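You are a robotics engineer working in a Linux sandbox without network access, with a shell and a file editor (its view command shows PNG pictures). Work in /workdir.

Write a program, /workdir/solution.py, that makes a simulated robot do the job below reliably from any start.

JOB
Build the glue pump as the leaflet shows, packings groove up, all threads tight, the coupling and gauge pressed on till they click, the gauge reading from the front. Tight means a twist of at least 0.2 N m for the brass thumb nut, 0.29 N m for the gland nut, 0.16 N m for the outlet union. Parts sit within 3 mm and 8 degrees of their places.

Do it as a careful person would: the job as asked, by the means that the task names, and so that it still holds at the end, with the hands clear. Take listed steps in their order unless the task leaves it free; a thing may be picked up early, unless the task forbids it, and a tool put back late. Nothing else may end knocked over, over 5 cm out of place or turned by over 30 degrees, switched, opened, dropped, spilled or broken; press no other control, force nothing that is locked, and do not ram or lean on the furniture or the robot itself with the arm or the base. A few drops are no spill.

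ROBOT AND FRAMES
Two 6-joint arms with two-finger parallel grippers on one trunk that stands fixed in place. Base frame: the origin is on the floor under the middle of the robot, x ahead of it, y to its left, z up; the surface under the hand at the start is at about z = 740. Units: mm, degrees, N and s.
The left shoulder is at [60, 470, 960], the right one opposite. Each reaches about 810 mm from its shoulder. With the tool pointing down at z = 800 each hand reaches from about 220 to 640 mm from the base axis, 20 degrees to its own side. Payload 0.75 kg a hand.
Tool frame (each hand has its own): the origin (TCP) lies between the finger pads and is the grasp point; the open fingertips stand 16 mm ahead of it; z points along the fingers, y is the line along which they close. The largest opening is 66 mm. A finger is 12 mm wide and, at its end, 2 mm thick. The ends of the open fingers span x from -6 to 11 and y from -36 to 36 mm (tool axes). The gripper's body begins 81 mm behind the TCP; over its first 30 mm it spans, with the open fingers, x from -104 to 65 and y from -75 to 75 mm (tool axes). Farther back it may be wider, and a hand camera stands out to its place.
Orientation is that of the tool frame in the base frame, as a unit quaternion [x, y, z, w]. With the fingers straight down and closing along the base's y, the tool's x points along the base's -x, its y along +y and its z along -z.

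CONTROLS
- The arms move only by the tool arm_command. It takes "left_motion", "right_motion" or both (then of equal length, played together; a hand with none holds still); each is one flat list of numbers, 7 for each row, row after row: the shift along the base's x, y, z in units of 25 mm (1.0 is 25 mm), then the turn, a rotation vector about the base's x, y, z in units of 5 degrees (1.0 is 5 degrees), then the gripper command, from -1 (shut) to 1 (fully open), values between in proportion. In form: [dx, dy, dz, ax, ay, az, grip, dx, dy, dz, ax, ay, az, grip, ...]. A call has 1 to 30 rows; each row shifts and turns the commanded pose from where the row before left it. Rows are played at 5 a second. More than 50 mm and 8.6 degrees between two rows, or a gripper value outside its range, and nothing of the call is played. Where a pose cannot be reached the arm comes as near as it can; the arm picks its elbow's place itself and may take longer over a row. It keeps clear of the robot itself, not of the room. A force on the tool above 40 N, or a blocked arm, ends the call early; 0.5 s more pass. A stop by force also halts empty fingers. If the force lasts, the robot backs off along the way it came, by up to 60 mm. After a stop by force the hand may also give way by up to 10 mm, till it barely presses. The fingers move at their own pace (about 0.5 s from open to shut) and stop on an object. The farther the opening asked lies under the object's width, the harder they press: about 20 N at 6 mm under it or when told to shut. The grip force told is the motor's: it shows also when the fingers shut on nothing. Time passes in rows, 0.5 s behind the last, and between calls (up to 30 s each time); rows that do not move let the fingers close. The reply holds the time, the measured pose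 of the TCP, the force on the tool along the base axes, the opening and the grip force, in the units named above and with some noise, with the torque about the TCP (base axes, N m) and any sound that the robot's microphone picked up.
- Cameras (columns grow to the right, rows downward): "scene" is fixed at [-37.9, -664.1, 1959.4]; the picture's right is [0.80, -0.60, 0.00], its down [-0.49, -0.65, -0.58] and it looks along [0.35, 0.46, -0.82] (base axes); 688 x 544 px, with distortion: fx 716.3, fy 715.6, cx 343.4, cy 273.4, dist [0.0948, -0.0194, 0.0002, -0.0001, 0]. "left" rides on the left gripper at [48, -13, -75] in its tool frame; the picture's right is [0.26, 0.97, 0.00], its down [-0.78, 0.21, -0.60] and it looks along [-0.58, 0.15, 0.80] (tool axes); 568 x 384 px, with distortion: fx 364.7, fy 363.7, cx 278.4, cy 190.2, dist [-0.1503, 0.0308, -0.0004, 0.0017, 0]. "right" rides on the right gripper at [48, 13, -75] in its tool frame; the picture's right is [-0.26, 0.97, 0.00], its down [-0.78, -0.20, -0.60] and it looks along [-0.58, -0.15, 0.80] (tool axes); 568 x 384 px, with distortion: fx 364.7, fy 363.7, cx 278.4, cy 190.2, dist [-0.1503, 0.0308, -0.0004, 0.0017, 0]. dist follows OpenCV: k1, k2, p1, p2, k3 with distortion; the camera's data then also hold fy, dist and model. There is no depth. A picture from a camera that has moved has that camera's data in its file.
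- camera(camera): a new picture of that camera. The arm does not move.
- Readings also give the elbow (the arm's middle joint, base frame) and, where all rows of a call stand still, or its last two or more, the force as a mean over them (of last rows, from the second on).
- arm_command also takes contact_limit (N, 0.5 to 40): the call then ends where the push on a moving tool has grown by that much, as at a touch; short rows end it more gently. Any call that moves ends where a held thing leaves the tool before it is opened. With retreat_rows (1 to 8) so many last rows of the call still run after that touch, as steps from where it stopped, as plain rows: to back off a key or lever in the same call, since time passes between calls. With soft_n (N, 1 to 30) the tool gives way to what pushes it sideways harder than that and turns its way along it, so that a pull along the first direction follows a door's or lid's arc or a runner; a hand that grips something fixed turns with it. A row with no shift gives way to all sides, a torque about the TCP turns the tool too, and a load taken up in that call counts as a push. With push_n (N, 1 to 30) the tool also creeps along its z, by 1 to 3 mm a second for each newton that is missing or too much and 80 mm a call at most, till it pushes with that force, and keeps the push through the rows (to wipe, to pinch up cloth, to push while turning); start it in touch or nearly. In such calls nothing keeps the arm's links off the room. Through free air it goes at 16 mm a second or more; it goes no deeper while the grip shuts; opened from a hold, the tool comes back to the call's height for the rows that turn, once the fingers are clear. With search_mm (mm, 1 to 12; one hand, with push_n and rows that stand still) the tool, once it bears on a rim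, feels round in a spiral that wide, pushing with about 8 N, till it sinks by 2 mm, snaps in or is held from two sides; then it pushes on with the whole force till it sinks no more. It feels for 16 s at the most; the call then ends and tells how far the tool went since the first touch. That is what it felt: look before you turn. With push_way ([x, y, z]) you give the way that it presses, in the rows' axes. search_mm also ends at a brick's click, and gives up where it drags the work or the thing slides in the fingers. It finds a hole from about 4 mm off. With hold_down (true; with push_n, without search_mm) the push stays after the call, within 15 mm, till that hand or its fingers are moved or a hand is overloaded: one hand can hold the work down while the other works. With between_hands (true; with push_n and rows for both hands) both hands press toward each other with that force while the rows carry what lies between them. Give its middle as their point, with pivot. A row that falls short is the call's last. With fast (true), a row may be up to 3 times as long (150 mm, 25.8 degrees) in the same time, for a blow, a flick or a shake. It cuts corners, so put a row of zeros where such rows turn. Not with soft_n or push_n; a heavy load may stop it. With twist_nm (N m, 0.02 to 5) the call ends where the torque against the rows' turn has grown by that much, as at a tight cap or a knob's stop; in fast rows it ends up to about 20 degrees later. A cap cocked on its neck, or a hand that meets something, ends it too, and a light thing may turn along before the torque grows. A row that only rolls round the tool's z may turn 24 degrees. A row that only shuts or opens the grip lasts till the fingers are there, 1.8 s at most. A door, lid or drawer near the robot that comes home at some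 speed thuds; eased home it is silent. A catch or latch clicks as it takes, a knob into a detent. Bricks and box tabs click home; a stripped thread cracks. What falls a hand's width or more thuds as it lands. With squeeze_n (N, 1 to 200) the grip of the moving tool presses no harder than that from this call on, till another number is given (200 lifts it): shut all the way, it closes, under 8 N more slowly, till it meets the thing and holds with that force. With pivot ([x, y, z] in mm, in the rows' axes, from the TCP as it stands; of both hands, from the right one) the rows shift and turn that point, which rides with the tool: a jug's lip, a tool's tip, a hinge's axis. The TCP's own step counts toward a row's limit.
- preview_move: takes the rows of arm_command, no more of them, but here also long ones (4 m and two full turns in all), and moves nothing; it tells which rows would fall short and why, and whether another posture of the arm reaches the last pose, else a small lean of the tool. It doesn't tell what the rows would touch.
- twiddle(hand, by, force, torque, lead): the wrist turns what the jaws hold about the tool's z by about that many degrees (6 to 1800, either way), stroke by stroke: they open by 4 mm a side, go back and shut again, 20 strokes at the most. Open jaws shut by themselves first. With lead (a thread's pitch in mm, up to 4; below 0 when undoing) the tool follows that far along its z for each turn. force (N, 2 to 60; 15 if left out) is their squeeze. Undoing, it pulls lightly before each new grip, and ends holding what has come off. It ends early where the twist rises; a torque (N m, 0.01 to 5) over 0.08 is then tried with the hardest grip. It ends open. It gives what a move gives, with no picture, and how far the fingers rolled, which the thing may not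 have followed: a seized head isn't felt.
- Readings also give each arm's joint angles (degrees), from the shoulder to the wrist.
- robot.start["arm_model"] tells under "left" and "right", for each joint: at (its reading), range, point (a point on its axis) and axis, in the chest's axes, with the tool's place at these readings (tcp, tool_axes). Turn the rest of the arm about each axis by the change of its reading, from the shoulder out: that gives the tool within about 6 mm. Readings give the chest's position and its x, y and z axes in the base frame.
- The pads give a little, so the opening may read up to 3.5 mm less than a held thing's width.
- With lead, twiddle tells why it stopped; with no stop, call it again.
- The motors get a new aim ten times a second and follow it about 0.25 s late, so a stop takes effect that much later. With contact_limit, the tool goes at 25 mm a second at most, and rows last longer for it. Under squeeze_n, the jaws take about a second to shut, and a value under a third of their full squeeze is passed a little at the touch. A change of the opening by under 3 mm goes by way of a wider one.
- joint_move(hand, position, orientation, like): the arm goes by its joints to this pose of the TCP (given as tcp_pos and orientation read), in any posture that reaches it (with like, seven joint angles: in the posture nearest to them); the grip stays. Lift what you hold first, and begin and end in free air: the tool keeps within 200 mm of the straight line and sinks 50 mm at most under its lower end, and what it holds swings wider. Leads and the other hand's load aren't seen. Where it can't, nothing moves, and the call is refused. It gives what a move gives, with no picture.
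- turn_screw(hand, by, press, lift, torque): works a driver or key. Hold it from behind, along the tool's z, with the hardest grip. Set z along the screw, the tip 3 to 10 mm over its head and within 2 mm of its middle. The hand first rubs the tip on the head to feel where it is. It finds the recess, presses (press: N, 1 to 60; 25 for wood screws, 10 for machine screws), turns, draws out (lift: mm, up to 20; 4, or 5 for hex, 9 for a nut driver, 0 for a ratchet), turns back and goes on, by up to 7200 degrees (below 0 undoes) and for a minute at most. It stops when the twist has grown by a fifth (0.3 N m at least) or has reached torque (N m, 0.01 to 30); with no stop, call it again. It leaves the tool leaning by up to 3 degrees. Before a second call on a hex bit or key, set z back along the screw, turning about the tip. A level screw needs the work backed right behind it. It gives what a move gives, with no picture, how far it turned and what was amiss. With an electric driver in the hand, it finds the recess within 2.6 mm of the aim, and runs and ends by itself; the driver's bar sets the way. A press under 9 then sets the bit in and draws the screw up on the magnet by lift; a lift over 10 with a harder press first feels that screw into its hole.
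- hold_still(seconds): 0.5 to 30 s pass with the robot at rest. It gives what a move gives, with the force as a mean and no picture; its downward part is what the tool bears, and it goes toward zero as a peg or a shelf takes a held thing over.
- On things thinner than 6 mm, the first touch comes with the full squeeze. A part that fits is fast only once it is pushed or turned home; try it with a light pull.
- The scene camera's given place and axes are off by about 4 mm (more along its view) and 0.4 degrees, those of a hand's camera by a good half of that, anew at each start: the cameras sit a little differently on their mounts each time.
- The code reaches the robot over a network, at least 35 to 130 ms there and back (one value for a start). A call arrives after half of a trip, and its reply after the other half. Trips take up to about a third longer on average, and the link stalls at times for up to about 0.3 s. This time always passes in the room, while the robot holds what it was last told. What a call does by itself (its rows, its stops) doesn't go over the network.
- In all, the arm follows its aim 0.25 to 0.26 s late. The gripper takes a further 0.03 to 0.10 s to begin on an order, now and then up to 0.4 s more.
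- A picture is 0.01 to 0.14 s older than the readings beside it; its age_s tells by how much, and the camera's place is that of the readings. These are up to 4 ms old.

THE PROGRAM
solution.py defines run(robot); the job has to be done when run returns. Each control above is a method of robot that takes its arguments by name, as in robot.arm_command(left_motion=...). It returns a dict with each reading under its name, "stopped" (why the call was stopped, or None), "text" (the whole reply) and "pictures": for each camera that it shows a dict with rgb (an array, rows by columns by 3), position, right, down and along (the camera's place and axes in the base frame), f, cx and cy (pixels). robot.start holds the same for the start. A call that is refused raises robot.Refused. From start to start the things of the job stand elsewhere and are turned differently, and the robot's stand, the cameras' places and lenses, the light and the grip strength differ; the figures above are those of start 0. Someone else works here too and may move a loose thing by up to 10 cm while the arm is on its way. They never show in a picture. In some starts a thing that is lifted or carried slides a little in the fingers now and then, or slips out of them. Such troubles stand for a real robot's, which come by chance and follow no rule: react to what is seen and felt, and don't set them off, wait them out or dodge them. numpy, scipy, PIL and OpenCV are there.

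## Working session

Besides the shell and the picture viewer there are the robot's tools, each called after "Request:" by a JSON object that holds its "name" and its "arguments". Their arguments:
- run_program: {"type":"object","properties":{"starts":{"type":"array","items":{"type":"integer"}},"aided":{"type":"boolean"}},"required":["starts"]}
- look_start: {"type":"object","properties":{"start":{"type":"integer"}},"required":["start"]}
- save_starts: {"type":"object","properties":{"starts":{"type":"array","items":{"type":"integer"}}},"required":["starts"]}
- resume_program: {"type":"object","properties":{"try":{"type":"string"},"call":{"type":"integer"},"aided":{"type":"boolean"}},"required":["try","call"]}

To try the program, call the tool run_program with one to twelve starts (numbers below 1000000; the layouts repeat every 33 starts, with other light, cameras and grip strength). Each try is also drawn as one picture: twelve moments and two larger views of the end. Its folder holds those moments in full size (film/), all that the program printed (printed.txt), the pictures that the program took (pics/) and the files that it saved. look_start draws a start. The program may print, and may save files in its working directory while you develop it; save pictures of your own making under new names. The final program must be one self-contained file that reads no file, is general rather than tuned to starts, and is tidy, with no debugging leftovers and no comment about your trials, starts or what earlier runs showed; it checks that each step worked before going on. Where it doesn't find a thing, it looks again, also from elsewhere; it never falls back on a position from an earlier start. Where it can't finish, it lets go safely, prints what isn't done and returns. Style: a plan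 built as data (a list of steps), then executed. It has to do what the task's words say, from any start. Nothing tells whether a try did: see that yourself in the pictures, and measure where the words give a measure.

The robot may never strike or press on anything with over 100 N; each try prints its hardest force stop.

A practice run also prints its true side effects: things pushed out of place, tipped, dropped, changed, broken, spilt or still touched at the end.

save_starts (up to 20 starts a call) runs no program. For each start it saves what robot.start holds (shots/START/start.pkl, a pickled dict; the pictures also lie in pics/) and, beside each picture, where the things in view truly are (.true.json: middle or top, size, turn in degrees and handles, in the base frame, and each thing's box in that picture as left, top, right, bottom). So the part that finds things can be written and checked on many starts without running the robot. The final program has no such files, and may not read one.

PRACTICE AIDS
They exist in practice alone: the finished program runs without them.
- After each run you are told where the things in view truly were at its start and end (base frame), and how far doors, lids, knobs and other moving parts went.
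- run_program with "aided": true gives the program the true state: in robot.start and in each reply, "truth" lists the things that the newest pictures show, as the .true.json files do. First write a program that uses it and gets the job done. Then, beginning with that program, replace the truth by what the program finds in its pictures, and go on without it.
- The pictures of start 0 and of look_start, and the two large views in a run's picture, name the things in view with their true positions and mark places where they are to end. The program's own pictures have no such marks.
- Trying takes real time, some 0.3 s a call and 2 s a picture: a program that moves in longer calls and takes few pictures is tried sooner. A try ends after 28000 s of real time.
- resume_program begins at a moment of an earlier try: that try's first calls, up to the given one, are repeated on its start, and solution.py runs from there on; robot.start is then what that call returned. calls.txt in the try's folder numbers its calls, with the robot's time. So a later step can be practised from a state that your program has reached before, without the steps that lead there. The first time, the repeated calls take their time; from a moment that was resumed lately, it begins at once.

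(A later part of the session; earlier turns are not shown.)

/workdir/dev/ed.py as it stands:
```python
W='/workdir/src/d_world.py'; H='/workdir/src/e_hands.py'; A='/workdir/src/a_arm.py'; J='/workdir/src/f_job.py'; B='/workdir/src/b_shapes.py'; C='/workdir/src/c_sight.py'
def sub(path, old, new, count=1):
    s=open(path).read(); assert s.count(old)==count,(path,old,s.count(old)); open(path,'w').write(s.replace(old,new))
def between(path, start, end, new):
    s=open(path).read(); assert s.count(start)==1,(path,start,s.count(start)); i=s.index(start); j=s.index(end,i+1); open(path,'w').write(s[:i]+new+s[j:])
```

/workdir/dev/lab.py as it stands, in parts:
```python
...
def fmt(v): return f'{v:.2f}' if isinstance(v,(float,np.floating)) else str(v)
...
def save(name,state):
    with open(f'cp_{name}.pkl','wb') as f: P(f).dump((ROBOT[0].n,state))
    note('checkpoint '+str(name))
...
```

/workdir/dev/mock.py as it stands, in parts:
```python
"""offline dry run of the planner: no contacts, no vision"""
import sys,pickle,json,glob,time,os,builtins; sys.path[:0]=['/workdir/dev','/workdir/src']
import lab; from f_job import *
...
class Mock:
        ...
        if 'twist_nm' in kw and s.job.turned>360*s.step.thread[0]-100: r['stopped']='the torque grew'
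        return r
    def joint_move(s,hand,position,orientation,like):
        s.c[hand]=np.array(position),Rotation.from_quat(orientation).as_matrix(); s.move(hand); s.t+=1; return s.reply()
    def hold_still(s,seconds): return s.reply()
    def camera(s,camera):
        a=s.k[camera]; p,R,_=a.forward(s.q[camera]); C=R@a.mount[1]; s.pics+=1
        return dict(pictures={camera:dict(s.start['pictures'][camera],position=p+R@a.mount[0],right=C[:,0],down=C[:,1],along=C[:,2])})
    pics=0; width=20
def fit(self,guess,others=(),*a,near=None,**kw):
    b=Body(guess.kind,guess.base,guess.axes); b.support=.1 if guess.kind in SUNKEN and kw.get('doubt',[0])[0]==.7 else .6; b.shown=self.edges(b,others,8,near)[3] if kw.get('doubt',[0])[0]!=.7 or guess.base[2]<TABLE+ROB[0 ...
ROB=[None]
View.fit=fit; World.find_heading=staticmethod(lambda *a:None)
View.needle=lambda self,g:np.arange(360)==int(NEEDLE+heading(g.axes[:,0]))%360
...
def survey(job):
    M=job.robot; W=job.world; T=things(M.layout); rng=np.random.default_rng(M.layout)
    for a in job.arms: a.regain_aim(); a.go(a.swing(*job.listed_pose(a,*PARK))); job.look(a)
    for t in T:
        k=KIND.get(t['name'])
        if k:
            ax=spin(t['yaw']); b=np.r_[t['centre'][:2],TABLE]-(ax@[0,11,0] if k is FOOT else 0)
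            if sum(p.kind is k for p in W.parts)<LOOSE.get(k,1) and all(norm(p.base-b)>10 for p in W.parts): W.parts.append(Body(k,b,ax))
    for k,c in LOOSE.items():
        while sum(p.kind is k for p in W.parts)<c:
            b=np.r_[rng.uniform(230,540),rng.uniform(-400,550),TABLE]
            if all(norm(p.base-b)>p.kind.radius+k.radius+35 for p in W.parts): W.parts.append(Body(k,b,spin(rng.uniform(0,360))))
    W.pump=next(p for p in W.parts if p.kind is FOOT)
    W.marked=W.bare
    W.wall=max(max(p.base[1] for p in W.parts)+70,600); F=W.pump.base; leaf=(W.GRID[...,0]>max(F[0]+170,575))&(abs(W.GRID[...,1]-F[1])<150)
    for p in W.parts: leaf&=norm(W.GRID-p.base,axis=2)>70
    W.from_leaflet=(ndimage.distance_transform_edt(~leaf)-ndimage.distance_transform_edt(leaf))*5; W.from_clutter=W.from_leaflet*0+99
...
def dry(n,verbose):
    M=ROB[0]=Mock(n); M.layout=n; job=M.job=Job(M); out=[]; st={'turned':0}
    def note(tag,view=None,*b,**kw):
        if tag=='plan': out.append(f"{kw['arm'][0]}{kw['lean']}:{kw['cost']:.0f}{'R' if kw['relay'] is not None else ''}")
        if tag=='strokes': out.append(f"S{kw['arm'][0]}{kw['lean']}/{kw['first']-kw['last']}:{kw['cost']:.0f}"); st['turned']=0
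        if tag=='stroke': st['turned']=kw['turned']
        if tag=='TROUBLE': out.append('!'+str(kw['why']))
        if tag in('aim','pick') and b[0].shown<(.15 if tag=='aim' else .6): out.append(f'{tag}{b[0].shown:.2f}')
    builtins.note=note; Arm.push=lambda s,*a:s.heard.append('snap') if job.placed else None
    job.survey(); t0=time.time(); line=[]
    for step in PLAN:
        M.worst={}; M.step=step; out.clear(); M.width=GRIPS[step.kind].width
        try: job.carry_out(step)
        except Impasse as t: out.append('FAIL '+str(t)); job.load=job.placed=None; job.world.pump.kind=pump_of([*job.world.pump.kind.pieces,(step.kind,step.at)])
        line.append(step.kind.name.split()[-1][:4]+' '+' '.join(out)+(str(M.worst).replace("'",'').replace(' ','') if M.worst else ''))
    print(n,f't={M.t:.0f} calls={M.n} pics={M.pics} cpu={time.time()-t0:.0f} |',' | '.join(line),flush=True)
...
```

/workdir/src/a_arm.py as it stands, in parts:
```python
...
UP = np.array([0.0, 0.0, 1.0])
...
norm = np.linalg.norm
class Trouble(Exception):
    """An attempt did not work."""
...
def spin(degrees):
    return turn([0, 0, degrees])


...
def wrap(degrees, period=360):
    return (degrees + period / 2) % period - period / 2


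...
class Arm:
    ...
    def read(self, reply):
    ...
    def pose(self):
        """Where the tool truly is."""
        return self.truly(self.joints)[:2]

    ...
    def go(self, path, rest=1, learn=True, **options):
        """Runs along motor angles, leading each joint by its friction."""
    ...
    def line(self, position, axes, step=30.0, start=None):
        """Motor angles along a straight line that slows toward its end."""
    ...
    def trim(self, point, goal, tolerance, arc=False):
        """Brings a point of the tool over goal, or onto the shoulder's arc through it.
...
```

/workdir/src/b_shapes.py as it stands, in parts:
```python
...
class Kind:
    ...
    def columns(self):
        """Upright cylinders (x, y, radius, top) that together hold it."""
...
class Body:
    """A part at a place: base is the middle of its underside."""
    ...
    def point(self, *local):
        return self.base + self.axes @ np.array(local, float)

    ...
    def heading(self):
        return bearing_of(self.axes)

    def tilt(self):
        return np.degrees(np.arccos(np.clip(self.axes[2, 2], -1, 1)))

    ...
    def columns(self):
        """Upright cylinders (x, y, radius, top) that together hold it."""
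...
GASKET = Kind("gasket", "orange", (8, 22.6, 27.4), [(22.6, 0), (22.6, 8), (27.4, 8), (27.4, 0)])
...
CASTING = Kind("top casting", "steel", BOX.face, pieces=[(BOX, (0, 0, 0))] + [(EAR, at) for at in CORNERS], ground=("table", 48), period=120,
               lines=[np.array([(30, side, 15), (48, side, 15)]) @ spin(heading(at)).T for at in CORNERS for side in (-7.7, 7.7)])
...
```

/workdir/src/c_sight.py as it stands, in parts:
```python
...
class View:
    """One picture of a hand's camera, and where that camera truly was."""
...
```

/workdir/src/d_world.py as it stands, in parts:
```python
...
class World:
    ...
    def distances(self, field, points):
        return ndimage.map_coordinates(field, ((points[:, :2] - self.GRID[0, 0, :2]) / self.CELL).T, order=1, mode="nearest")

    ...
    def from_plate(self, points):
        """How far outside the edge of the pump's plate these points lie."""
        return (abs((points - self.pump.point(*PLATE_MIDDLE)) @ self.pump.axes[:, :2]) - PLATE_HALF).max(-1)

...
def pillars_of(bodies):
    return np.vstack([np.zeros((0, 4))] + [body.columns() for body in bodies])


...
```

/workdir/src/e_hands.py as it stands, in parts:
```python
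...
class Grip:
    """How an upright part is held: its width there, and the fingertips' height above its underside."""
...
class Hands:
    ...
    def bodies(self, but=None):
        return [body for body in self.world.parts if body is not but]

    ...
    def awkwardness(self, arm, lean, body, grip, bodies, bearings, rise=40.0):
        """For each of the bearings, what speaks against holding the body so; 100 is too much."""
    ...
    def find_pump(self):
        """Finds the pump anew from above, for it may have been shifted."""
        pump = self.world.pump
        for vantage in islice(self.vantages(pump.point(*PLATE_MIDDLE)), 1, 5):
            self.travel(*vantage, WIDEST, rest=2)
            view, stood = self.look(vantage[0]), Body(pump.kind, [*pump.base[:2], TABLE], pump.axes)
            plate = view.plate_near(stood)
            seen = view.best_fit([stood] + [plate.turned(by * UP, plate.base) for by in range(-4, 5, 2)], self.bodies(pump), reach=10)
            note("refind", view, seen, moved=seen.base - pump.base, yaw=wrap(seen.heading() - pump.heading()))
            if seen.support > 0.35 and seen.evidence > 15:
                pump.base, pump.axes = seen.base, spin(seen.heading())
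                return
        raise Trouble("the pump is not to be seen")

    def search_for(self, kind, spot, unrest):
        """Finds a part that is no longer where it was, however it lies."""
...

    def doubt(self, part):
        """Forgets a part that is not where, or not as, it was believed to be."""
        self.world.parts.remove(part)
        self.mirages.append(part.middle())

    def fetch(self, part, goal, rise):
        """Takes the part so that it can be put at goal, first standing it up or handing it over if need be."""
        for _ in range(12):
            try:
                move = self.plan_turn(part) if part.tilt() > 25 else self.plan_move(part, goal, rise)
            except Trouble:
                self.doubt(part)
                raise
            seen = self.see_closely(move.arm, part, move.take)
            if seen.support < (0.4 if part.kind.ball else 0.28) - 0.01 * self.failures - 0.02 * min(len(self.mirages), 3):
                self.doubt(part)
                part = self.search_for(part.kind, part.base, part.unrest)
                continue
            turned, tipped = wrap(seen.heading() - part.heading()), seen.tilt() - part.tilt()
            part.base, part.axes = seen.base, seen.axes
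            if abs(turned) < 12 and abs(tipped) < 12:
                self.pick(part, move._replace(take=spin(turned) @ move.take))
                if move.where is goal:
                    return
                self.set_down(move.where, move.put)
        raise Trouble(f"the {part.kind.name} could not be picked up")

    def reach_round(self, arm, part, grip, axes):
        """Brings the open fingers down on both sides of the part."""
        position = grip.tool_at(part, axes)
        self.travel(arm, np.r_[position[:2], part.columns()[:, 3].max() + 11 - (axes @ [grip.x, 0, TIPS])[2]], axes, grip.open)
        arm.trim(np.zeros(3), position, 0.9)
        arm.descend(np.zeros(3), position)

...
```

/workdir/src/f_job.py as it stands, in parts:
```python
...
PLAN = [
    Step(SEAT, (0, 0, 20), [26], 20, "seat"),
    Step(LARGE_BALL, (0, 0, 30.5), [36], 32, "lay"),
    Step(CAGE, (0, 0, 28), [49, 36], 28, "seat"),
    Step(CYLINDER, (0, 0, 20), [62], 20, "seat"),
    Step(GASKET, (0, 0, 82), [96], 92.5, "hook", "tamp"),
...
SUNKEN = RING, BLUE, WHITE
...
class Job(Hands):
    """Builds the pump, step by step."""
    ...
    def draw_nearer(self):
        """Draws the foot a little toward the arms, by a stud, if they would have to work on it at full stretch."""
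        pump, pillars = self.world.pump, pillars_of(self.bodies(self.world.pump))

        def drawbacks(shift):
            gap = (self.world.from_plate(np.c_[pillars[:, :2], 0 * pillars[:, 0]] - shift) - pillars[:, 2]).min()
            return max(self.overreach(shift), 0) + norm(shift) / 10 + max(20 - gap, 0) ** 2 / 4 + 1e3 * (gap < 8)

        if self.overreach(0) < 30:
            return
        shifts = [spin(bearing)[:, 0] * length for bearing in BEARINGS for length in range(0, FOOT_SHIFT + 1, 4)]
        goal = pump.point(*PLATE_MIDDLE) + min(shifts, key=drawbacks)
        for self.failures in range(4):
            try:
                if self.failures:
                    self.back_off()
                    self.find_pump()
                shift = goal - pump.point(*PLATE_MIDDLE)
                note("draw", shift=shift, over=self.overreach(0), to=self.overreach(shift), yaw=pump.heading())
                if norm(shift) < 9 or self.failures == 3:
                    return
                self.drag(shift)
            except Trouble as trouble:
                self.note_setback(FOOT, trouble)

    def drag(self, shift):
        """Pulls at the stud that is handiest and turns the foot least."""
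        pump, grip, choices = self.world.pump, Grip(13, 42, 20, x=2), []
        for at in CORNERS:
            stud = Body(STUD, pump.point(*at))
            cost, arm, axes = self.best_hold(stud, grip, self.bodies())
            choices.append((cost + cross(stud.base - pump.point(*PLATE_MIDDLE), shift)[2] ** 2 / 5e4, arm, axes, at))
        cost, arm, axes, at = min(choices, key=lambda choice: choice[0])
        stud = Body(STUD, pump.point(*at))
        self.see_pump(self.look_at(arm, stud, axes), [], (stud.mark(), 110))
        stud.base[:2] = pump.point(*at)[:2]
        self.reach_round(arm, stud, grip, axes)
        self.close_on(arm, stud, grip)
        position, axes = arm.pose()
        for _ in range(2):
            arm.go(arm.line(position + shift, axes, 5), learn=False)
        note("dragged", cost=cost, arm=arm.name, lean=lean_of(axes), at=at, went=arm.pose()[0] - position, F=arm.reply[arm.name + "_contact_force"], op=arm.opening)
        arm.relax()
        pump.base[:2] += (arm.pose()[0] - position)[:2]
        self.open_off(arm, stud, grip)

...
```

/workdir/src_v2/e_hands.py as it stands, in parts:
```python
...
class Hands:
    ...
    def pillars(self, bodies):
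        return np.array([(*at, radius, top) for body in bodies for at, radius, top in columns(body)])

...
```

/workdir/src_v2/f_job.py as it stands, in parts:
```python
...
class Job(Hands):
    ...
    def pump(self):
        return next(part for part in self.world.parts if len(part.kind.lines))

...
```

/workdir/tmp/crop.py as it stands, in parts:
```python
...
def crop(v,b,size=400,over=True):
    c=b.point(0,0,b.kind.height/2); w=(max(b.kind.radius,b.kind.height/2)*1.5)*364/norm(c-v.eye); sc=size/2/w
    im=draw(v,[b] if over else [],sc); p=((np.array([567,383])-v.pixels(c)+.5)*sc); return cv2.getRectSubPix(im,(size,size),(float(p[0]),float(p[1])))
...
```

```bash
cd /workdir; cat > tmp/p4.py <<'E'
import sys; sys.path[:0]=['/workdir/dev']
from ed import *
s=open(H).read().replace("self.doubt(part)","self.forget(part)").replace("def doubt(self","def forget(self"); open(H,'w').write(s)
sub(H,'''                return
        raise Trouble("the pump is not to be seen")
''','''                return
''')
sub(H,'''        arm.trim(np.zeros(3), position, 0.9)
''','''        if arm.pose()[0][2] > position[2] + 50:
            arm.go(arm.line(position + 20 * UP, axes, 15))
        arm.trim(np.zeros(3), position, 0.9)
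''')
sub(J,'''        for _ in range(2):
            arm.go(arm.line(position + shift, axes, 5), learn=False)
''','''        arm.go(arm.line(position + shift, axes, 5), learn=False)
        lag = (position + shift - arm.pose()[0]) * [1, 1, 0]
        arm.go(arm.line(position + shift + lag * min(1, 12 / norm(lag)), axes, 4), learn=False)
''')
sub(J,'note("dragged", cost=cost,','note("dragged", cost=cost, lag=lag,')
sub(J,'''        pump, pillars = self.world.pump, pillars_of(self.bodies(self.world.pump))

        def drawbacks(shift):
            gap = (self.world.from_plate(np.c_[pillars[:, :2], 0 * pillars[:, 0]] - shift) - pillars[:, 2]).min()
''','''        world, pump = self.world, self.world.pump
        own, others = pump.columns(), pillars_of(self.bodies(pump))

        def drawbacks(shift):
            gap = min((world.from_plate(others[:, :3] - shift) - others[:, 2]).min(),
                      (world.distances(world.from_clutter, own[:, :3] + shift) - own[:, 2]).min() + 12)
''')
sub('/workdir/dev/mock.py',"job.survey(); t0=time.time(); line=[]","job.survey(); t0=time.time(); line=[]; M.worst={}; M.step=PLAN[0]; M.width=13; job.draw_nearer(); line.append(' '.join(out)+str(M.worst))")
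sub('/workdir/dev/mock.py',"        if tag=='TROUBLE'","        if tag in('draw','dragged','tamp'): out.append(tag+' '+' '.join(f'{k}={lab.fmt(v)}' for k,v in kw.items()))\n        if tag=='TROUBLE'")
sub('/workdir/dev/mock.py',"ax@[0,11,0]","ax@[0,13,0]")
sub('/workdir/dev/mock.py',"View.fit=fit;","View.fit=fit; View.plate_near=lambda s,p:p;")
sub('/workdir/dev/mock.py',"b.support=.1 if guess.kind in SUNKEN and kw.get('doubt',[0])[0]==.7 else .6;","kw.update(dict(zip(['reach','doubt'],a))); b.evidence=50; b.support=.1 if guess.kind in SUNKEN and kw.get('doubt',[0])[0]==.7 else .7 if guess.kind is GASKET and guess.tilt()>15 and not ROB[0].tamped else .6-1e-3*abs(wrap(guess.heading()-ROB[0].job.world.pump.heading(),120))*(guess.kind is CASTING and guess.base[2]>800);")
sub('/workdir/dev/mock.py',"pics=0; width=20","pics=0; width=20; tamped=False")
sub('/workdir/dev/mock.py',"        if tag=='stroke':","        if tag=='tamp': M.tamped=True\n        if tag=='stroke':")
E
python3 tmp/p4.py; cd tmp/m; (OMP_NUM_THREADS=1 python3 /workdir/dev/mock.py 5 10 2>&1 | tail -20 & OMP_NUM_THREADS=1 python3 /workdir/dev/mock.py 14 16 2>&1 | tail -20; wait)
```

```text
Traceback (most recent call last):
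  File "/workdir/dev/mock.py", line 92, in <module>
    for n in sys.argv[1:]: dry(int(n),0)
                           ~~~^^^^^^^^^^
  File "/workdir/dev/mock.py", line 86, in dry
    try: job.carry_out(step)
         ~~~~~~~~~~~~~^^^^^^
  File "/workdir/src/f_job.py", line 72, in carry_out
    self.put_on(step)
    ~~~~~~~~~~~^^^^^^
  File "/workdir/src/f_job.py", line 173, in put_on
    parts, self.lost_at = [self.search_for(step.kind, self.lost_at if lost else goal.base, FALLEN * lost)], None
                           ~~~~~~~~~~~~~~~^^^^^^^^^^^^^^^^^^^^^^^^^^^^^^^^^^^^^^^^^^^^^^^^^^^^^^^^^^^^^^^
  File "/workdir/src/e_hands.py", line 345, in search_for
    for stray in self.world.strays(view)]
                 ~~~~~~~~~~~~~~~~~^^^^^^
  File "/workdir/src/d_world.py", line 235, in strays
    (base, axes), cells = self.surveyed, self.GRID.reshape(-1, 3)
                          ^^^^^^^^^^^^^
AttributeError: 'World' object has no attribute 'surveyed'
Traceback (most recent call last):
  File "/workdir/dev/mock.py", line 92, in <module>
    for n in sys.argv[1:]: dry(int(n),0)
                           ~~~^^^^^^^^^^
  File "/workdir/dev/mock.py", line 86, in dry
    try: job.carry_out(step)
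         ~~~~~~~~~~~~~^^^^^^
  File "/workdir/src/f_job.py", line 72, in carry_out
    self.put_on(step)
    ~~~~~~~~~~~^^^^^^
  File "/workdir/src/f_job.py", line 173, in put_on
    parts, self.lost_at = [self.search_for(step.kind, self.lost_at if lost else goal.base, FALLEN * lost)], None
                           ~~~~~~~~~~~~~~~^^^^^^^^^^^^^^^^^^^^^^^^^^^^^^^^^^^^^^^^^^^^^^^^^^^^^^^^^^^^^^^
  File "/workdir/src/e_hands.py", line 345, in search_for
    for stray in self.world.strays(view)]
                 ~~~~~~~~~~~~~~~~~^^^^^^
  File "/workdir/src/d_world.py", line 235, in strays
    (base, axes), cells = self.surveyed, self.GRID.reshape(-1, 3)
                          ^^^^^^^^^^^^^
AttributeError: 'World' object has no attribute 'surveyed'
```

```bash
cd /workdir; sed -i 's/    W.marked=W.bare/    W.marked=W.bare; W.surveyed=W.pump.base.copy(),W.pump.axes/' dev/mock.py; sed -i "s/        if tag=='TROUBLE': out.append('!'+str(kw\['why'\]))/        if tag=='TROUBLE': out.append('!'+str(kw['why'])); verbose and print(out)/; s/dry(int(n),0)/dry(int(n),1)/" dev/mock.py; cd tmp/m; (OMP_NUM_THREADS=1 timeout 200 python3 /workdir/dev/mock.py 5 2>&1 | tail -20 | cut -c1-2500 & OMP_NUM_THREADS=1 timeout 200 python3 /workdir/dev/mock.py 14 2>&1 | tail -20| cut -c1-2500; wait)
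```

```text
['l57:580', '!no hand can move the valve seat to its place']
['l57:580', '!no hand can move the valve seat to its place', 'r36:77R', 'l0:1R', 'l57:577', '!no hand can move the valve seat to its place']
['l57:580', '!no hand can move the valve seat to its place', 'r36:77R', 'l0:1R', 'l57:577', '!no hand can move the valve seat to its place', 'r36:77R', 'l57:579', '!no hand can move the valve seat to its place']
['l57:580', '!no hand can move the valve seat to its place', 'r36:77R', 'l0:1R', 'l57:577', '!no hand can move the valve seat to its place', 'r36:77R', 'l57:579', '!no hand can move the valve seat to its place', 'r36:78R', 'r0:2R', 'l57:579', '!no hand can move the valve seat to its place']
['l57:580', '!no hand can move the valve seat to its place', 'r36:77R', 'l0:1R', 'l57:577', '!no hand can move the valve seat to its place', 'r36:77R', 'l57:579', '!no hand can move the valve seat to its place', 'r36:78R', 'r0:2R', 'l57:579', '!no hand can move the valve seat to its place', 'r36:78R', 'r8:6R', 'l57:579', '!no hand can move the valve seat to its place']
['l57:580', '!no hand can move the valve seat to its place', 'r36:77R', 'l0:1R', 'l57:577', '!no hand can move the valve seat to its place', 'r36:77R', 'l57:579', '!no hand can move the valve seat to its place', 'r36:78R', 'r0:2R', 'l57:579', '!no hand can move the valve seat to its place', 'r36:78R', 'r8:6R', 'l57:579', '!no hand can move the valve seat to its place', 'r36:78R', 'l57:586', '!no hand can move the valve seat to its place']
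['l57:580', '!no hand can move the valve seat to its place', 'r36:77R', 'l0:1R', 'l57:577', '!no hand can move the valve seat to its place', 'r36:77R', 'l57:579', '!no hand can move the valve seat to its place', 'r36:78R', 'r0:2R', 'l57:579', '!no hand can move the valve seat to its place', 'r36:78R', 'r8:6R', 'l57:579', '!no hand can move the valve seat to its place', 'r36:78R', 'l57:586', '!no hand can move the valve seat to its place', 'r36:95R', 'l57:579', '!no hand can move the valve seat to its place']
['l57:580', '!no hand can move the valve seat to its place', 'r36:77R', 'l0:1R', 'l57:577', '!no hand can move the valve seat to its place', 'r36:77R', 'l57:579', '!no hand can move the valve seat to its place', 'r36:78R', 'r0:2R', 'l57:579', '!no hand can move the valve seat to its place', 'r36:78R', 'r8:6R', 'l57:579', '!no hand can move the valve seat to its place', 'r36:78R', 'l57:586', '!no hand can move the valve seat to its place', 'r36:95R', 'l57:579', '!no hand can move the valve seat to its place', 'r36:94R', 'l57:586', '!no hand can move the valve seat to its place']
['l57:580', '!no hand can move the valve seat to its place', 'r36:77R', 'l0:1R', 'l57:577', '!no hand can move the valve seat to its place', 'r36:77R', 'l57:579', '!no hand can move the valve seat to its place', 'r36:78R', 'r0:2R', 'l57:579', '!no hand can move the valve seat to its place', 'r36:78R', 'r8:6R', 'l57:579', '!no hand can move the valve seat to its place', 'r36:78R', 'l57:586', '!no hand can move the valve seat to its place', 'r36:95R', 'l57:579', '!no hand can move the valve seat to its place', 'r36:94R', 'l57:586', '!no hand can move the valve seat to its place', 'r36:118R', 'l57:582', '!no hand can move the valve seat to its place']
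['l43:186R', '!the left arm was stopped: row too long']
['l29:68', 'l29:47', 'l29:68', 'l29:47', 'l29:68', 'l29:47', 'l29:68', 'l29:47', 'l29:68', 'l29:47', 'l29:68', 'l29:47', '!the top casting could not be picked up']
['l29:68', 'l29:47', 'l29:68', 'l29:47', 'l29:68', 'l29:47', 'l29:68', 'l29:47', 'l29:68', 'l29:47', 'l29:68', 'l29:47', '!the top casting could not be picked up', 'l29:68', 'l29:47', 'l29:68', 'l29:47', 'l29:68', 'l29:47', 'l29:68', 'l29:47', 'l29:68', 'l29:47', 'l29:68', 'l29:47', '!the top casting could not be picked up']
['l29:68', 'l29:47', 'l29:68', 'l29:47', 'l29:68', 'l29:47', 'l29:68', 'l29:47', 'l29:68', 'l29:47', 'l29:68', 'l29:47', '!the top casting could not be picked up', 'l29:68', 'l29:47', 'l29:68', 'l29:47', 'l29:68', 'l29:47', 'l29:68', 'l29:47', 'l29:68', 'l29:47', 'l29:68', 'l29:47', '!the top casting could not be picked up', 'l29:68', 'l29:47', 'l29:68', 'l29:47', 'l29:68', 'l29:47', 'l29:68', 'l29:47', 'l29:68', 'l29:47', 'l29:68', 'l29:47', '!the top casting could not be picked up']
['l29:68', 'l29:47', 'l29:68', 'l29:47', 'l29:68', 'l29:47', 'l29:68', 'l29:47', 'l29:68', 'l29:47', 'l29:68', 'l29:47', '!the top casting could not be picked up', 'l29:68', 'l29:47', 'l29:68', 'l29:47', 'l29:68', 'l29:47', 'l29:68', 'l29:47', 'l29:68', 'l29:47', 'l29:68', 'l29:47', '!the top casting could not be picked up', 'l29:68', 'l29:47', 'l29:68', 'l29:47', 'l29:68', 'l29:47', 'l29:68', 'l29:47', 'l29:68', 'l29:47', 'l29:68', 'l29:47', '!the top casting could not be picked up', 'l29:71', 'l29:54', 'l29:71', 'l29:54', 'l29:71', 'l29:54', 'l29:71', 'l29:54', 'l29:71', 'l29:54', 'l29:71', 'l29:54', '!the top casting could not be picked up']
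['l29:68', 'l29:47', 'l29:68', 'l29:47', 'l29:68', 'l29:47', 'l29:68', 'l29:47', 'l29:68', 'l29:47', 'l29:68', 'l29:47', '!the top casting could not be picked up', 'l29:68', 'l29:47', 'l29:68', 'l29:47', 'l29:68', 'l29:47', 'l29:68', 'l29:47', 'l29:68', 'l29:47', 'l29:68', 'l29:47', '!the top casting could not be picked up', 'l29:68', 'l29:47', 'l29:68', 'l29:47', 'l29:68', 'l29:47', 'l29:68', 'l29:47', 'l29:68', 'l29:47', 'l29:68', 'l29:47', '!the top casting could not be picked up', 'l29:71', 'l29:54', 'l29:71', 'l29:54', 'l29:71', 'l29:54', 'l29:71', 'l29:54', 'l29:71', 'l29:54', 'l29:71', 'l29:54', '!the top casting could not be picked up', 'l29:71', 'l29:54', 'l29:71', 'l29:54', 'l29:71', 'l29:54', 'l29:71', 'l29:54', 'l29:71', 'l29:54', 'l29:71', 'l29:54', '!the top casting could not be picked up']
['l29:68', 'l29:47', 'l29:68', 'l29:47', 'l29:68', 'l29:47', 'l29:68', 'l29:47', 'l29:68', 'l29:47', 'l29:68', 'l29:47', '!the top casting could not be picked up', 'l29:68', 'l29:47', 'l29:68', 'l29:47', 'l29:68', 'l29:47', 'l29:68', 'l29:47', 'l29:68', 'l29:47', 'l29:68', 'l29:47', '!the top casting could not be picked up', 'l29:68', 'l29:47', 'l29:68', 'l29:47', 'l29:68', 'l29:47', 'l29:68', 'l29:47', 'l29:68', 'l29:47', 'l29:68', 'l29:47', '!the top casting could not be picked up', 'l29:71', 'l29:54', 'l29:71', 'l29:54', 'l29:71', 'l29:54', 'l29:71', 'l29:54', 'l29:71', 'l29:54', 'l29:71', 'l29:54', '!the top casting could not be picked up', 'l29:71', 'l29:54', 'l29:71', 'l29:54', 'l29:71', 'l29:54', 'l29:71', 'l29:54', 'l29:71', 'l29:54', 'l29:71', 'l29:54', '!the top casting could not be picked up', 'l29:71', 'l29:54', 'l29:71', 'l29:54', 'l29:71', 'l29:54', 'l29:71', 'l29:54', 'l29:71', 'l29:54', 'l29:71', 'l29:54', '!the top casting could not be picked up']
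['l29:68', 'l29:47', 'l29:68', 'l29:47', 'l29:68', 'l29:47', 'l29:68', 'l29:47', 'l29:68', 'l29:47', 'l29:68', 'l29:47', '!the top casting could not be picked up', 'l29:68', 'l29:47', 'l29:68', 'l29:47', 'l29:68', 'l29:47', 'l29:68', 'l29:47', 'l29:68', 'l29:47', 'l29:68', 'l29:47', '!the top casting could not be picked up', 'l29:68', 'l29:47', 'l29:68', 'l29:47', 'l29:68', 'l29:47', 'l29:68', 'l29:47', 'l29:68', 'l29:47', 'l29:68', 'l29:47', '!the top casting could not be picked up', 'l29:71', 'l29:54', 'l29:71', 'l29:54', 'l29:71', 'l29:54', 'l29:71', 'l29:54', 'l29:71', 'l29:54', 'l29:71', 'l29:54', '!the top casting could not be picked up', 'l29:71', 'l29:54', 'l29:71', 'l29:54', 'l29:71', 'l29:54', 'l29:71', 'l29:54', 'l29:71', 'l29:54', 'l29:71', 'l29:54', '!the top casting could not be picked up', 'l29:71', 'l29:54', 'l29:71', 'l29:54', 'l29:71', 'l29:54', 'l29:71', 'l29:54', 'l29:71', 'l29:54', 'l29:71', 'l29:54', '!the top casting could not be picked up', 'l29:71', 'l29:54', 'l29:71', 'l29:54', 'l29:71', 'l29:54', 'l29:71', 'l29:54', 'l29:71', 'l29:54', 'l29:71', 'l29:54', '!the top casting could not be picked up']
['l29:68', 'l29:47', 'l29:68', 'l29:47', 'l29:68', 'l29:47', 'l29:68', 'l29:47', 'l29:68', 'l29:47', 'l29:68', 'l29:47', '!the top casting could not be picked up', 'l29:68', 'l29:47', 'l29:68', 'l29:47', 'l29:68', 'l29:47', 'l29:68', 'l29:47', 'l29:68', 'l29:47', 'l29:68', 'l29:47', '!the top casting could not be picked up', 'l29:68', 'l29:47', 'l29:68', 'l29:47', 'l29:68', 'l29:47', 'l29:68', 'l29:47', 'l29:68', 'l29:47', 'l29:68', 'l29:47', '!the top casting could not be picked up', 'l29:71', 'l29:54', 'l29:71', 'l29:54', 'l29:71', 'l29:54', 'l29:71', 'l29:54', 'l29:71', 'l29:54', 'l29:71', 'l29:54', '!the top casting could not be picked up', 'l29:71',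 'l29:54', 'l29:71', 'l29:54', 'l29:71', 'l29:54', 'l29:71', 'l29:54', 'l29:71', 'l29:54', 'l29:71', 'l29:54', '!the top casting could not be picked up', 'l29:71', 'l29:54', 'l29:71', 'l29:54', 'l29:71', 'l29:54', 'l29:71', 'l29:54', 'l29:71', 'l29:54', 'l29:71', 'l29:54', '!the top casting could not be picked up', 'l29:71', 'l29:54', 'l29:71', 'l29:54', 'l29:71', 'l29:54', 'l29:71', 'l29:54', 'l29:71', 'l29:54', 'l29:71', 'l29:54', '!the top casting could not be picked up', 'l29:71', 'l29:54', 'l29:71', 'l29:54', 'l29:71', 'l29:54', 'l29:71', 'l29:54', 'l29:71', 'l29:54', 'l29:71', 'l29:54', '!the top casting could not be picked up']
['l0:0R', 'l57:567', '!no hand can move the valve seat to its place']
['l0:0R', 'l57:567', '!no hand can move the valve seat to its place', 'r57:656', '!no hand can move the valve seat to its place']
['l0:0R', 'l57:567', '!no hand can move the valve seat to its place', 'r57:656', '!no hand can move the valve seat to its place', 'l8:5R', 'l57:567', '!no hand can move the valve seat to its place']
['l0:0R', 'l57:567', '!no hand can move the valve seat to its place', 'r57:656', '!no hand can move the valve seat to its place', 'l8:5R', 'l57:567', '!no hand can move the valve seat to its place', 'l8:7R', 'l57:570', '!no hand can move the valve seat to its place']
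['l0:0R', 'l57:567', '!no hand can move the valve seat to its place', 'r57:656', '!no hand can move the valve seat to its place', 'l8:5R', 'l57:567', '!no hand can move the valve seat to its place', 'l8:7R', 'l57:570', '!no hand can move the valve seat to its place', 'l57:577', '!no hand can move the valve seat to its place']
['l0:0R', 'l57:567', '!no hand can move the valve seat to its place', 'r57:656', '!no hand can move the valve seat to its place', 'l8:5R', 'l57:567', '!no hand can move the valve seat to its place', 'l8:7R', 'l57:570', '!no hand can move the valve seat to its place', 'l57:577', '!no hand can move the valve seat to its place', 'l8:17R', 'l57:568', '!no hand can move the valve seat to its place']
['l0:0R', 'l57:567', '!no hand can move the valve seat to its place', 'r57:656', '!no hand can move the valve seat to its place', 'l8:5R', 'l57:567', '!no hand can move the valve seat to its place', 'l8:7R', 'l57:570', '!no hand can move the valve seat to its place', 'l57:577', '!no hand can move the valve seat to its place', 'l8:17R', 'l57:568', '!no hand can move the valve seat to its place', 'l57:585', '!no hand can move the valve seat to its place']
['l0:0R', 'l57:567', '!no hand can move the valve seat to its place', 'r57:656', '!no hand can move the valve seat to its place', 'l8:5R', 'l57:567', '!no hand can move the valve seat to its place', 'l8:7R', 'l57:570', '!no hand can move the valve seat to its place', 'l57:577', '!no hand can move the valve seat to its place', 'l8:17R', 'l57:568', '!no hand can move the valve seat to its place', 'l57:585', '!no hand can move the valve seat to its place', 'l57:817', '!no hand can move the valve seat to its place']
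['l0:0R', 'l57:567', '!no hand can move the valve seat to its place', 'r57:656', '!no hand can move the valve seat to its place', 'l8:5R', 'l57:567', '!no hand can move the valve seat to its place', 'l8:7R', 'l57:570', '!no hand can move the valve seat to its place', 'l57:577', '!no hand can move the valve seat to its place', 'l8:17R', 'l57:568', '!no hand can move the valve seat to its place', 'l57:585', '!no hand can move the valve seat to its place', 'l57:817', '!no hand can move the valve seat to its place', 'r8:1R', 'l57:574', '!no hand can move the valve seat to its place']
['l36:116', 'l36:104', 'l36:116', 'l36:104', 'l36:116', 'l36:104', 'l36:116', 'l36:104', 'l36:116', 'l36:104', 'l36:116', 'l36:104', '!the top casting could not be picked up']
['l36:116', 'l36:104', 'l36:116', 'l36:104', 'l36:116', 'l36:104', 'l36:116', 'l36:104', 'l36:116', 'l36:104', 'l36:116', 'l36:104', '!the top casting could not be picked up', 'l36:116', 'l36:104', 'l36:116', 'l36:104', 'l36:116', 'l36:104', 'l36:116', 'l36:104', 'l36:116', 'l36:104', 'l36:116', 'l36:104', '!the top casting could not be picked up']
['l36:116', 'l36:104', 'l36:116', 'l36:104', 'l36:116', 'l36:104', 'l36:116', 'l36:104', 'l36:116', 'l36:104', 'l36:116', 'l36:104', '!the top casting could not be picked up', 'l36:116', 'l36:104', 'l36:116', 'l36:104', 'l36:116', 'l36:104', 'l36:116', 'l36:104', 'l36:116', 'l36:104', 'l36:116', 'l36:104', '!the top casting could not be picked up', 'l36:116', 'l36:104', 'l36:116', 'l36:104', 'l36:116', 'l36:104', 'l36:116', 'l36:104', 'l36:116', 'l36:104', 'l36:116', 'l36:104', '!the top casting could not be picked up']
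['l36:116', 'l36:104', 'l36:116', 'l36:104', 'l36:116', 'l36:104', 'l36:116', 'l36:104', 'l36:116', 'l36:104', 'l36:116', 'l36:104', '!the top casting could not be picked up', 'l36:116', 'l36:104', 'l36:116', 'l36:104', 'l36:116', 'l36:104', 'l36:116', 'l36:104', 'l36:116', 'l36:104', 'l36:116', 'l36:104', '!the top casting could not be picked up', 'l36:116', 'l36:104', 'l36:116', 'l36:104', 'l36:116', 'l36:104', 'l36:116', 'l36:104', 'l36:116', 'l36:104', 'l36:116', 'l36:104', '!the top casting could not be picked up', 'l36:116', 'l36:104', 'l36:116', 'l36:104', 'l36:116', 'l36:104', 'l36:116', 'l36:104', 'l36:116', 'l36:104', 'l36:116', 'l36:104', '!the top casting could not be picked up']
['l36:116', 'l36:104', 'l36:116', 'l36:104', 'l36:116', 'l36:104', 'l36:116', 'l36:104', 'l36:116', 'l36:104', 'l36:116', 'l36:104', '!the top casting could not be picked up', 'l36:116', 'l36:104', 'l36:116', 'l36:104', 'l36:116', 'l36:104', 'l36:116', 'l36:104', 'l36:116', 'l36:104', 'l36:116', 'l36:104', '!the top casting could not be picked up', 'l36:116', 'l36:104', 'l36:116', 'l36:104', 'l36:116', 'l36:104', 'l36:116', 'l36:104', 'l36:116', 'l36:104', 'l36:116', 'l36:104', '!the top casting could not be picked up', 'l36:116', 'l36:104', 'l36:116', 'l36:104', 'l36:116', 'l36:104', 'l36:116', 'l36:104', 'l36:116', 'l36:104', 'l36:116', 'l36:104', '!the top casting could not be picked up', 'l36:116', 'l36:104', 'l36:116', 'l36:104', 'l36:116', 'l36:104', 'l36:116', 'l36:104', 'l36:116', 'l36:104', 'l36:116', 'l36:104', '!the top casting could not be picked up']
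['l36:116', 'l36:104', 'l36:116', 'l36:104', 'l36:116', 'l36:104', 'l36:116', 'l36:104', 'l36:116', 'l36:104', 'l36:116', 'l36:104', '!the top casting could not be picked up', 'l36:116', 'l36:104', 'l36:116', 'l36:104', 'l36:116', 'l36:104', 'l36:116', 'l36:104', 'l36:116', 'l36:104', 'l36:116', 'l36:104', '!the top casting could not be picked up', 'l36:116', 'l36:104', 'l36:116', 'l36:104', 'l36:116', 'l36:104', 'l36:116', 'l36:104', 'l36:116', 'l36:104', 'l36:116', 'l36:104', '!the top casting could not be picked up', 'l36:116', 'l36:104', 'l36:116', 'l36:104', 'l36:116', 'l36:104', 'l36:116', 'l36:104', 'l36:116', 'l36:104', 'l36:116', 'l36:104', '!the top casting could not be picked up', 'l36:116', 'l36:104', 'l36:116', 'l36:104', 'l36:116', 'l36:104', 'l36:116', 'l36:104', 'l36:116', 'l36:104', 'l36:116', 'l36:104', '!the top casting could not be picked up', 'l36:116', 'l36:104', 'l36:116', 'l36:104', 'l36:116', 'l36:104', 'l36:116', 'l36:104', 'l36:116', 'l36:104', 'l36:116', 'l36:104', '!the top casting could not be picked up']
['l36:116', 'l36:104', 'l36:116', 'l36:104', 'l36:116', 'l36:104', 'l36:116', 'l36:104', 'l36:116', 'l36:104', 'l36:116', 'l36:104', '!the top casting could not be picked up', 'l36:116', 'l36:104', 'l36:116', 'l36:104', 'l36:116', 'l36:104', 'l36:116', 'l36:104', 'l36:116', 'l36:104', 'l36:116', 'l36:104', '!the top casting could not be picked up', 'l36:116', 'l36:104', 'l36:116', 'l36:104', 'l36:116', 'l36:104', 'l36:116', 'l36:104', 'l36:116', 'l36:104', 'l36:116', 'l36:104', '!the top casting could not be picked up', 'l36:116', 'l36:104', 'l36:116', 'l36:104', 'l36:116', 'l36:104', 'l36:116', 'l36:104', 'l36:116', 'l36:104', 'l36:116', 'l36:104', '!the top casting could not be picked up', 'l36:116', 'l36:104', 'l36:116', 'l36:104', 'l36:116',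 'l36:104', 'l36:116', 'l36:104', 'l36:116', 'l36:104', 'l36:116', 'l36:104', '!the top casting could not be picked up', 'l36:116', 'l36:104', 'l36:116', 'l36:104', 'l36:116', 'l36:104', 'l36:116', 'l36:104', 'l36:116', 'l36:104', 'l36:116', 'l36:104', '!the top casting could not be picked up', 'l36:116', 'l36:105', 'l36:116', 'l36:105', 'l36:116', 'l36:105', 'l36:116', 'l36:105', 'l36:116', 'l36:105', 'l36:116', 'l36:105', '!the top casting could not be picked up']
['l36:116', 'l36:104', 'l36:116', 'l36:104', 'l36:116', 'l36:104', 'l36:116', 'l36:104', 'l36:116', 'l36:104', 'l36:116', 'l36:104', '!the top casting could not be picked up', 'l36:116', 'l36:104', 'l36:116', 'l36:104', 'l36:116', 'l36:104', 'l36:116', 'l36:104', 'l36:116', 'l36:104', 'l36:116', 'l36:104', '!the top casting could not be picked up', 'l36:116', 'l36:104', 'l36:116', 'l36:104', 'l36:116', 'l36:104', 'l36:116', 'l36:104', 'l36:116', 'l36:104', 'l36:116', 'l36:104', '!the top casting could not be picked up', 'l36:116', 'l36:104', 'l36:116', 'l36:104', 'l36:116', 'l36:104', 'l36:116', 'l36:104', 'l36:116', 'l36:104', 'l36:116', 'l36:104', '!the top casting could not be picked up', 'l36:116', 'l36:104', 'l36:116', 'l36:104', 'l36:116', 'l36:104', 'l36:116', 'l36:104', 'l36:116', 'l36:104', 'l36:116', 'l36:104', '!the top casting could not be picked up', 'l36:116', 'l36:104', 'l36:116', 'l36:104', 'l36:116', 'l36:104', 'l36:116', 'l36:104', 'l36:116', 'l36:104', 'l36:116', 'l36:104', '!the top casting could not be picked up', 'l36:116', 'l36:105', 'l36:116', 'l36:105', 'l36:116', 'l36:105', 'l36:116', 'l36:105', 'l36:116', 'l36:105', 'l36:116', 'l36:105', '!the top casting could not be picked up', 'l36:116', 'l36:105', 'l36:116', 'l36:105', 'l36:116', 'l36:105', 'l36:116', 'l36:105', 'l36:116', 'l36:105',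 'l36:116', 'l36:105', '!the top casting could not be picked up']
```

```bash
cd /workdir; sed -i "s/; verbose and print(out)//" dev/mock.py; sed -i "s/.6-1e-3\*abs(wrap(guess.heading()-ROB\[0\].job.world.pump.heading(),120))\*(guess.kind is CASTING and guess.base\[2\]>800)/.6-(1e-3*min(abs(wrap(guess.heading()-p.heading())) for p in ([q for q in ROB[0].job.world.parts if q.kind is CASTING] or [ROB[0].job.in_world(ROB[0].job.load.held,self.at,self.hand)])) if guess.kind is CASTING else 0)/" dev/mock.py; cat > tmp/k4.py <<'E'
import sys; sys.path[:0]=['/workdir/dev','/workdir/src']
import mock; from mock import *
builtins.note=lambda *a,**k:None
M=ROB[0]=Mock(5); M.layout=5; job=M.job=Job(M); job.survey(); W=job.world; W.parts=[W.pump]; W.from_leaflet=W.from_leaflet*0+200
arm=job.arms[0]; out=spin(-44)[:,0]
for name,kind,h,rel in ('seat10/20',SEAT,10,20),('seat11/22.5',SEAT,11,22.5),('ball',LARGE_BALL,6,32):
  print(name)
  for dist in 560,590,610,630,645,672:
    row=[]
    for yaw in range(0,120,10):
        W.pump.base=np.r_[(arm.shoulder+dist*out)[:2],740]; W.pump.axes=spin(-44-90+yaw); g=Grip(GRIPS[kind].width,h); goal=Body(kind,W.pump.point(0,0,rel))
        c=[(job.awkwardness(arm,lean,goal,g,W.parts,np.arange(0,360,5.),36).min()+lean**2/40+max(lean-30,0)**2/3,lean) for lean in LEANS]
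        row.append('%4.0f/%-3d'%min(c))
    print(dist,' '.join(row),flush=True)
E
cd tmp/m; OMP_NUM_THREADS=1 python3 ../k4.py
```

```text
seat10/20
560   61/8     58/8     56/8     55/8     54/8     54/8     55/8     56/8     58/8     60/8     64/8     64/8  
590  111/8    103/8     97/8     93/8     91/8     91/8     92/8     96/8    102/8    110/8    120/8    122/8  
610  256/-12  174/8    162/8    154/8    150/8    150/8    153/8    160/8    171/8    194/8    283/-12  246/-12
630  601/15   618/-12  620/15   620/15   625/15   624/-12  314/-12  333/-12  425/-12  454/-12  346/-12  312/-12
645  649/57   632/57   628/57   660/57   754/50   668/57   632/57   630/57   645/57   680/57   751/50   692/57 
672  692/57   654/57   646/57   694/57   761/50   708/57   651/57   650/57   681/57   757/57   800/50   759/50 
seat11/22.5
560   41/8     39/8     37/8     36/8     36/8     36/8     37/8     39/8     41/8     44/8     47/8     44/8  
590   66/15    64/15    62/15    61/15    63/15    66/15    63/-12   67/15    63/15    61/15    61/15    62/-12
610   95/15    90/15    86/15    85/15    89/15    95/15    97/-12   97/15    89/15    85/15    85/15    88/15 
630  153/15   143/15   136/15   135/15   141/15   153/15   163/-12  156/15   142/15   135/15   135/15   140/15 
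645  585/57   630/57   627/57   592/57   567/57   556/57   570/57   606/22   626/22   578/57   555/57   564/57 
672  637/57   651/57   643/57   652/57   595/57   572/57   592/57   647/57   678/57   603/57   570/57   589/57 
ball
560    8/8      7/8      5/8      5/8      4/8      4/8      5/8      6/8      8/8      8/-12    8/-12    8/-12
590   24/15    20/15    18/15    18/15    20/15    21/-12   26/-12   21/-12   21/-12   21/-12   21/-12   24/-12
610   53/15    46/15    42/15    41/15    45/15    50/15    57/15    54/-12   49/15    46/15    48/15    53/15 
630  105/36    98/15    91/15    90/15    96/15   102/15   114/15   109/15    99/15    95/15    92/36    97/36 
645   97/36    95/36    97/36   106/36   126/36   142/22   148/22   139/22   132/36   109/36    98/36    95/36 
672  113/36   117/36   129/36   154/36   201/36   322/43   567/57   371/50   215/36   161/36   133/36   119/36 
```

```bash
cd /workdir; python3 -c "
from PIL import Image
im=Image.open('runs/036_start6/film.png'); print(im.size); w,h=im.size; im.crop((0,int(h*.55),w,h)).save('tmp/a.png')"; ls runs/036_start6/film
```

```text
(1280, 1000)
00_0s.png
01_46s.png
02_110s.png
03_158s.png
04_229s.png
05_358s.png
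06_498s.png
07_762s.png
08_894s.png
09_1050s.png
10_1296s.png
11_1449s.png
```

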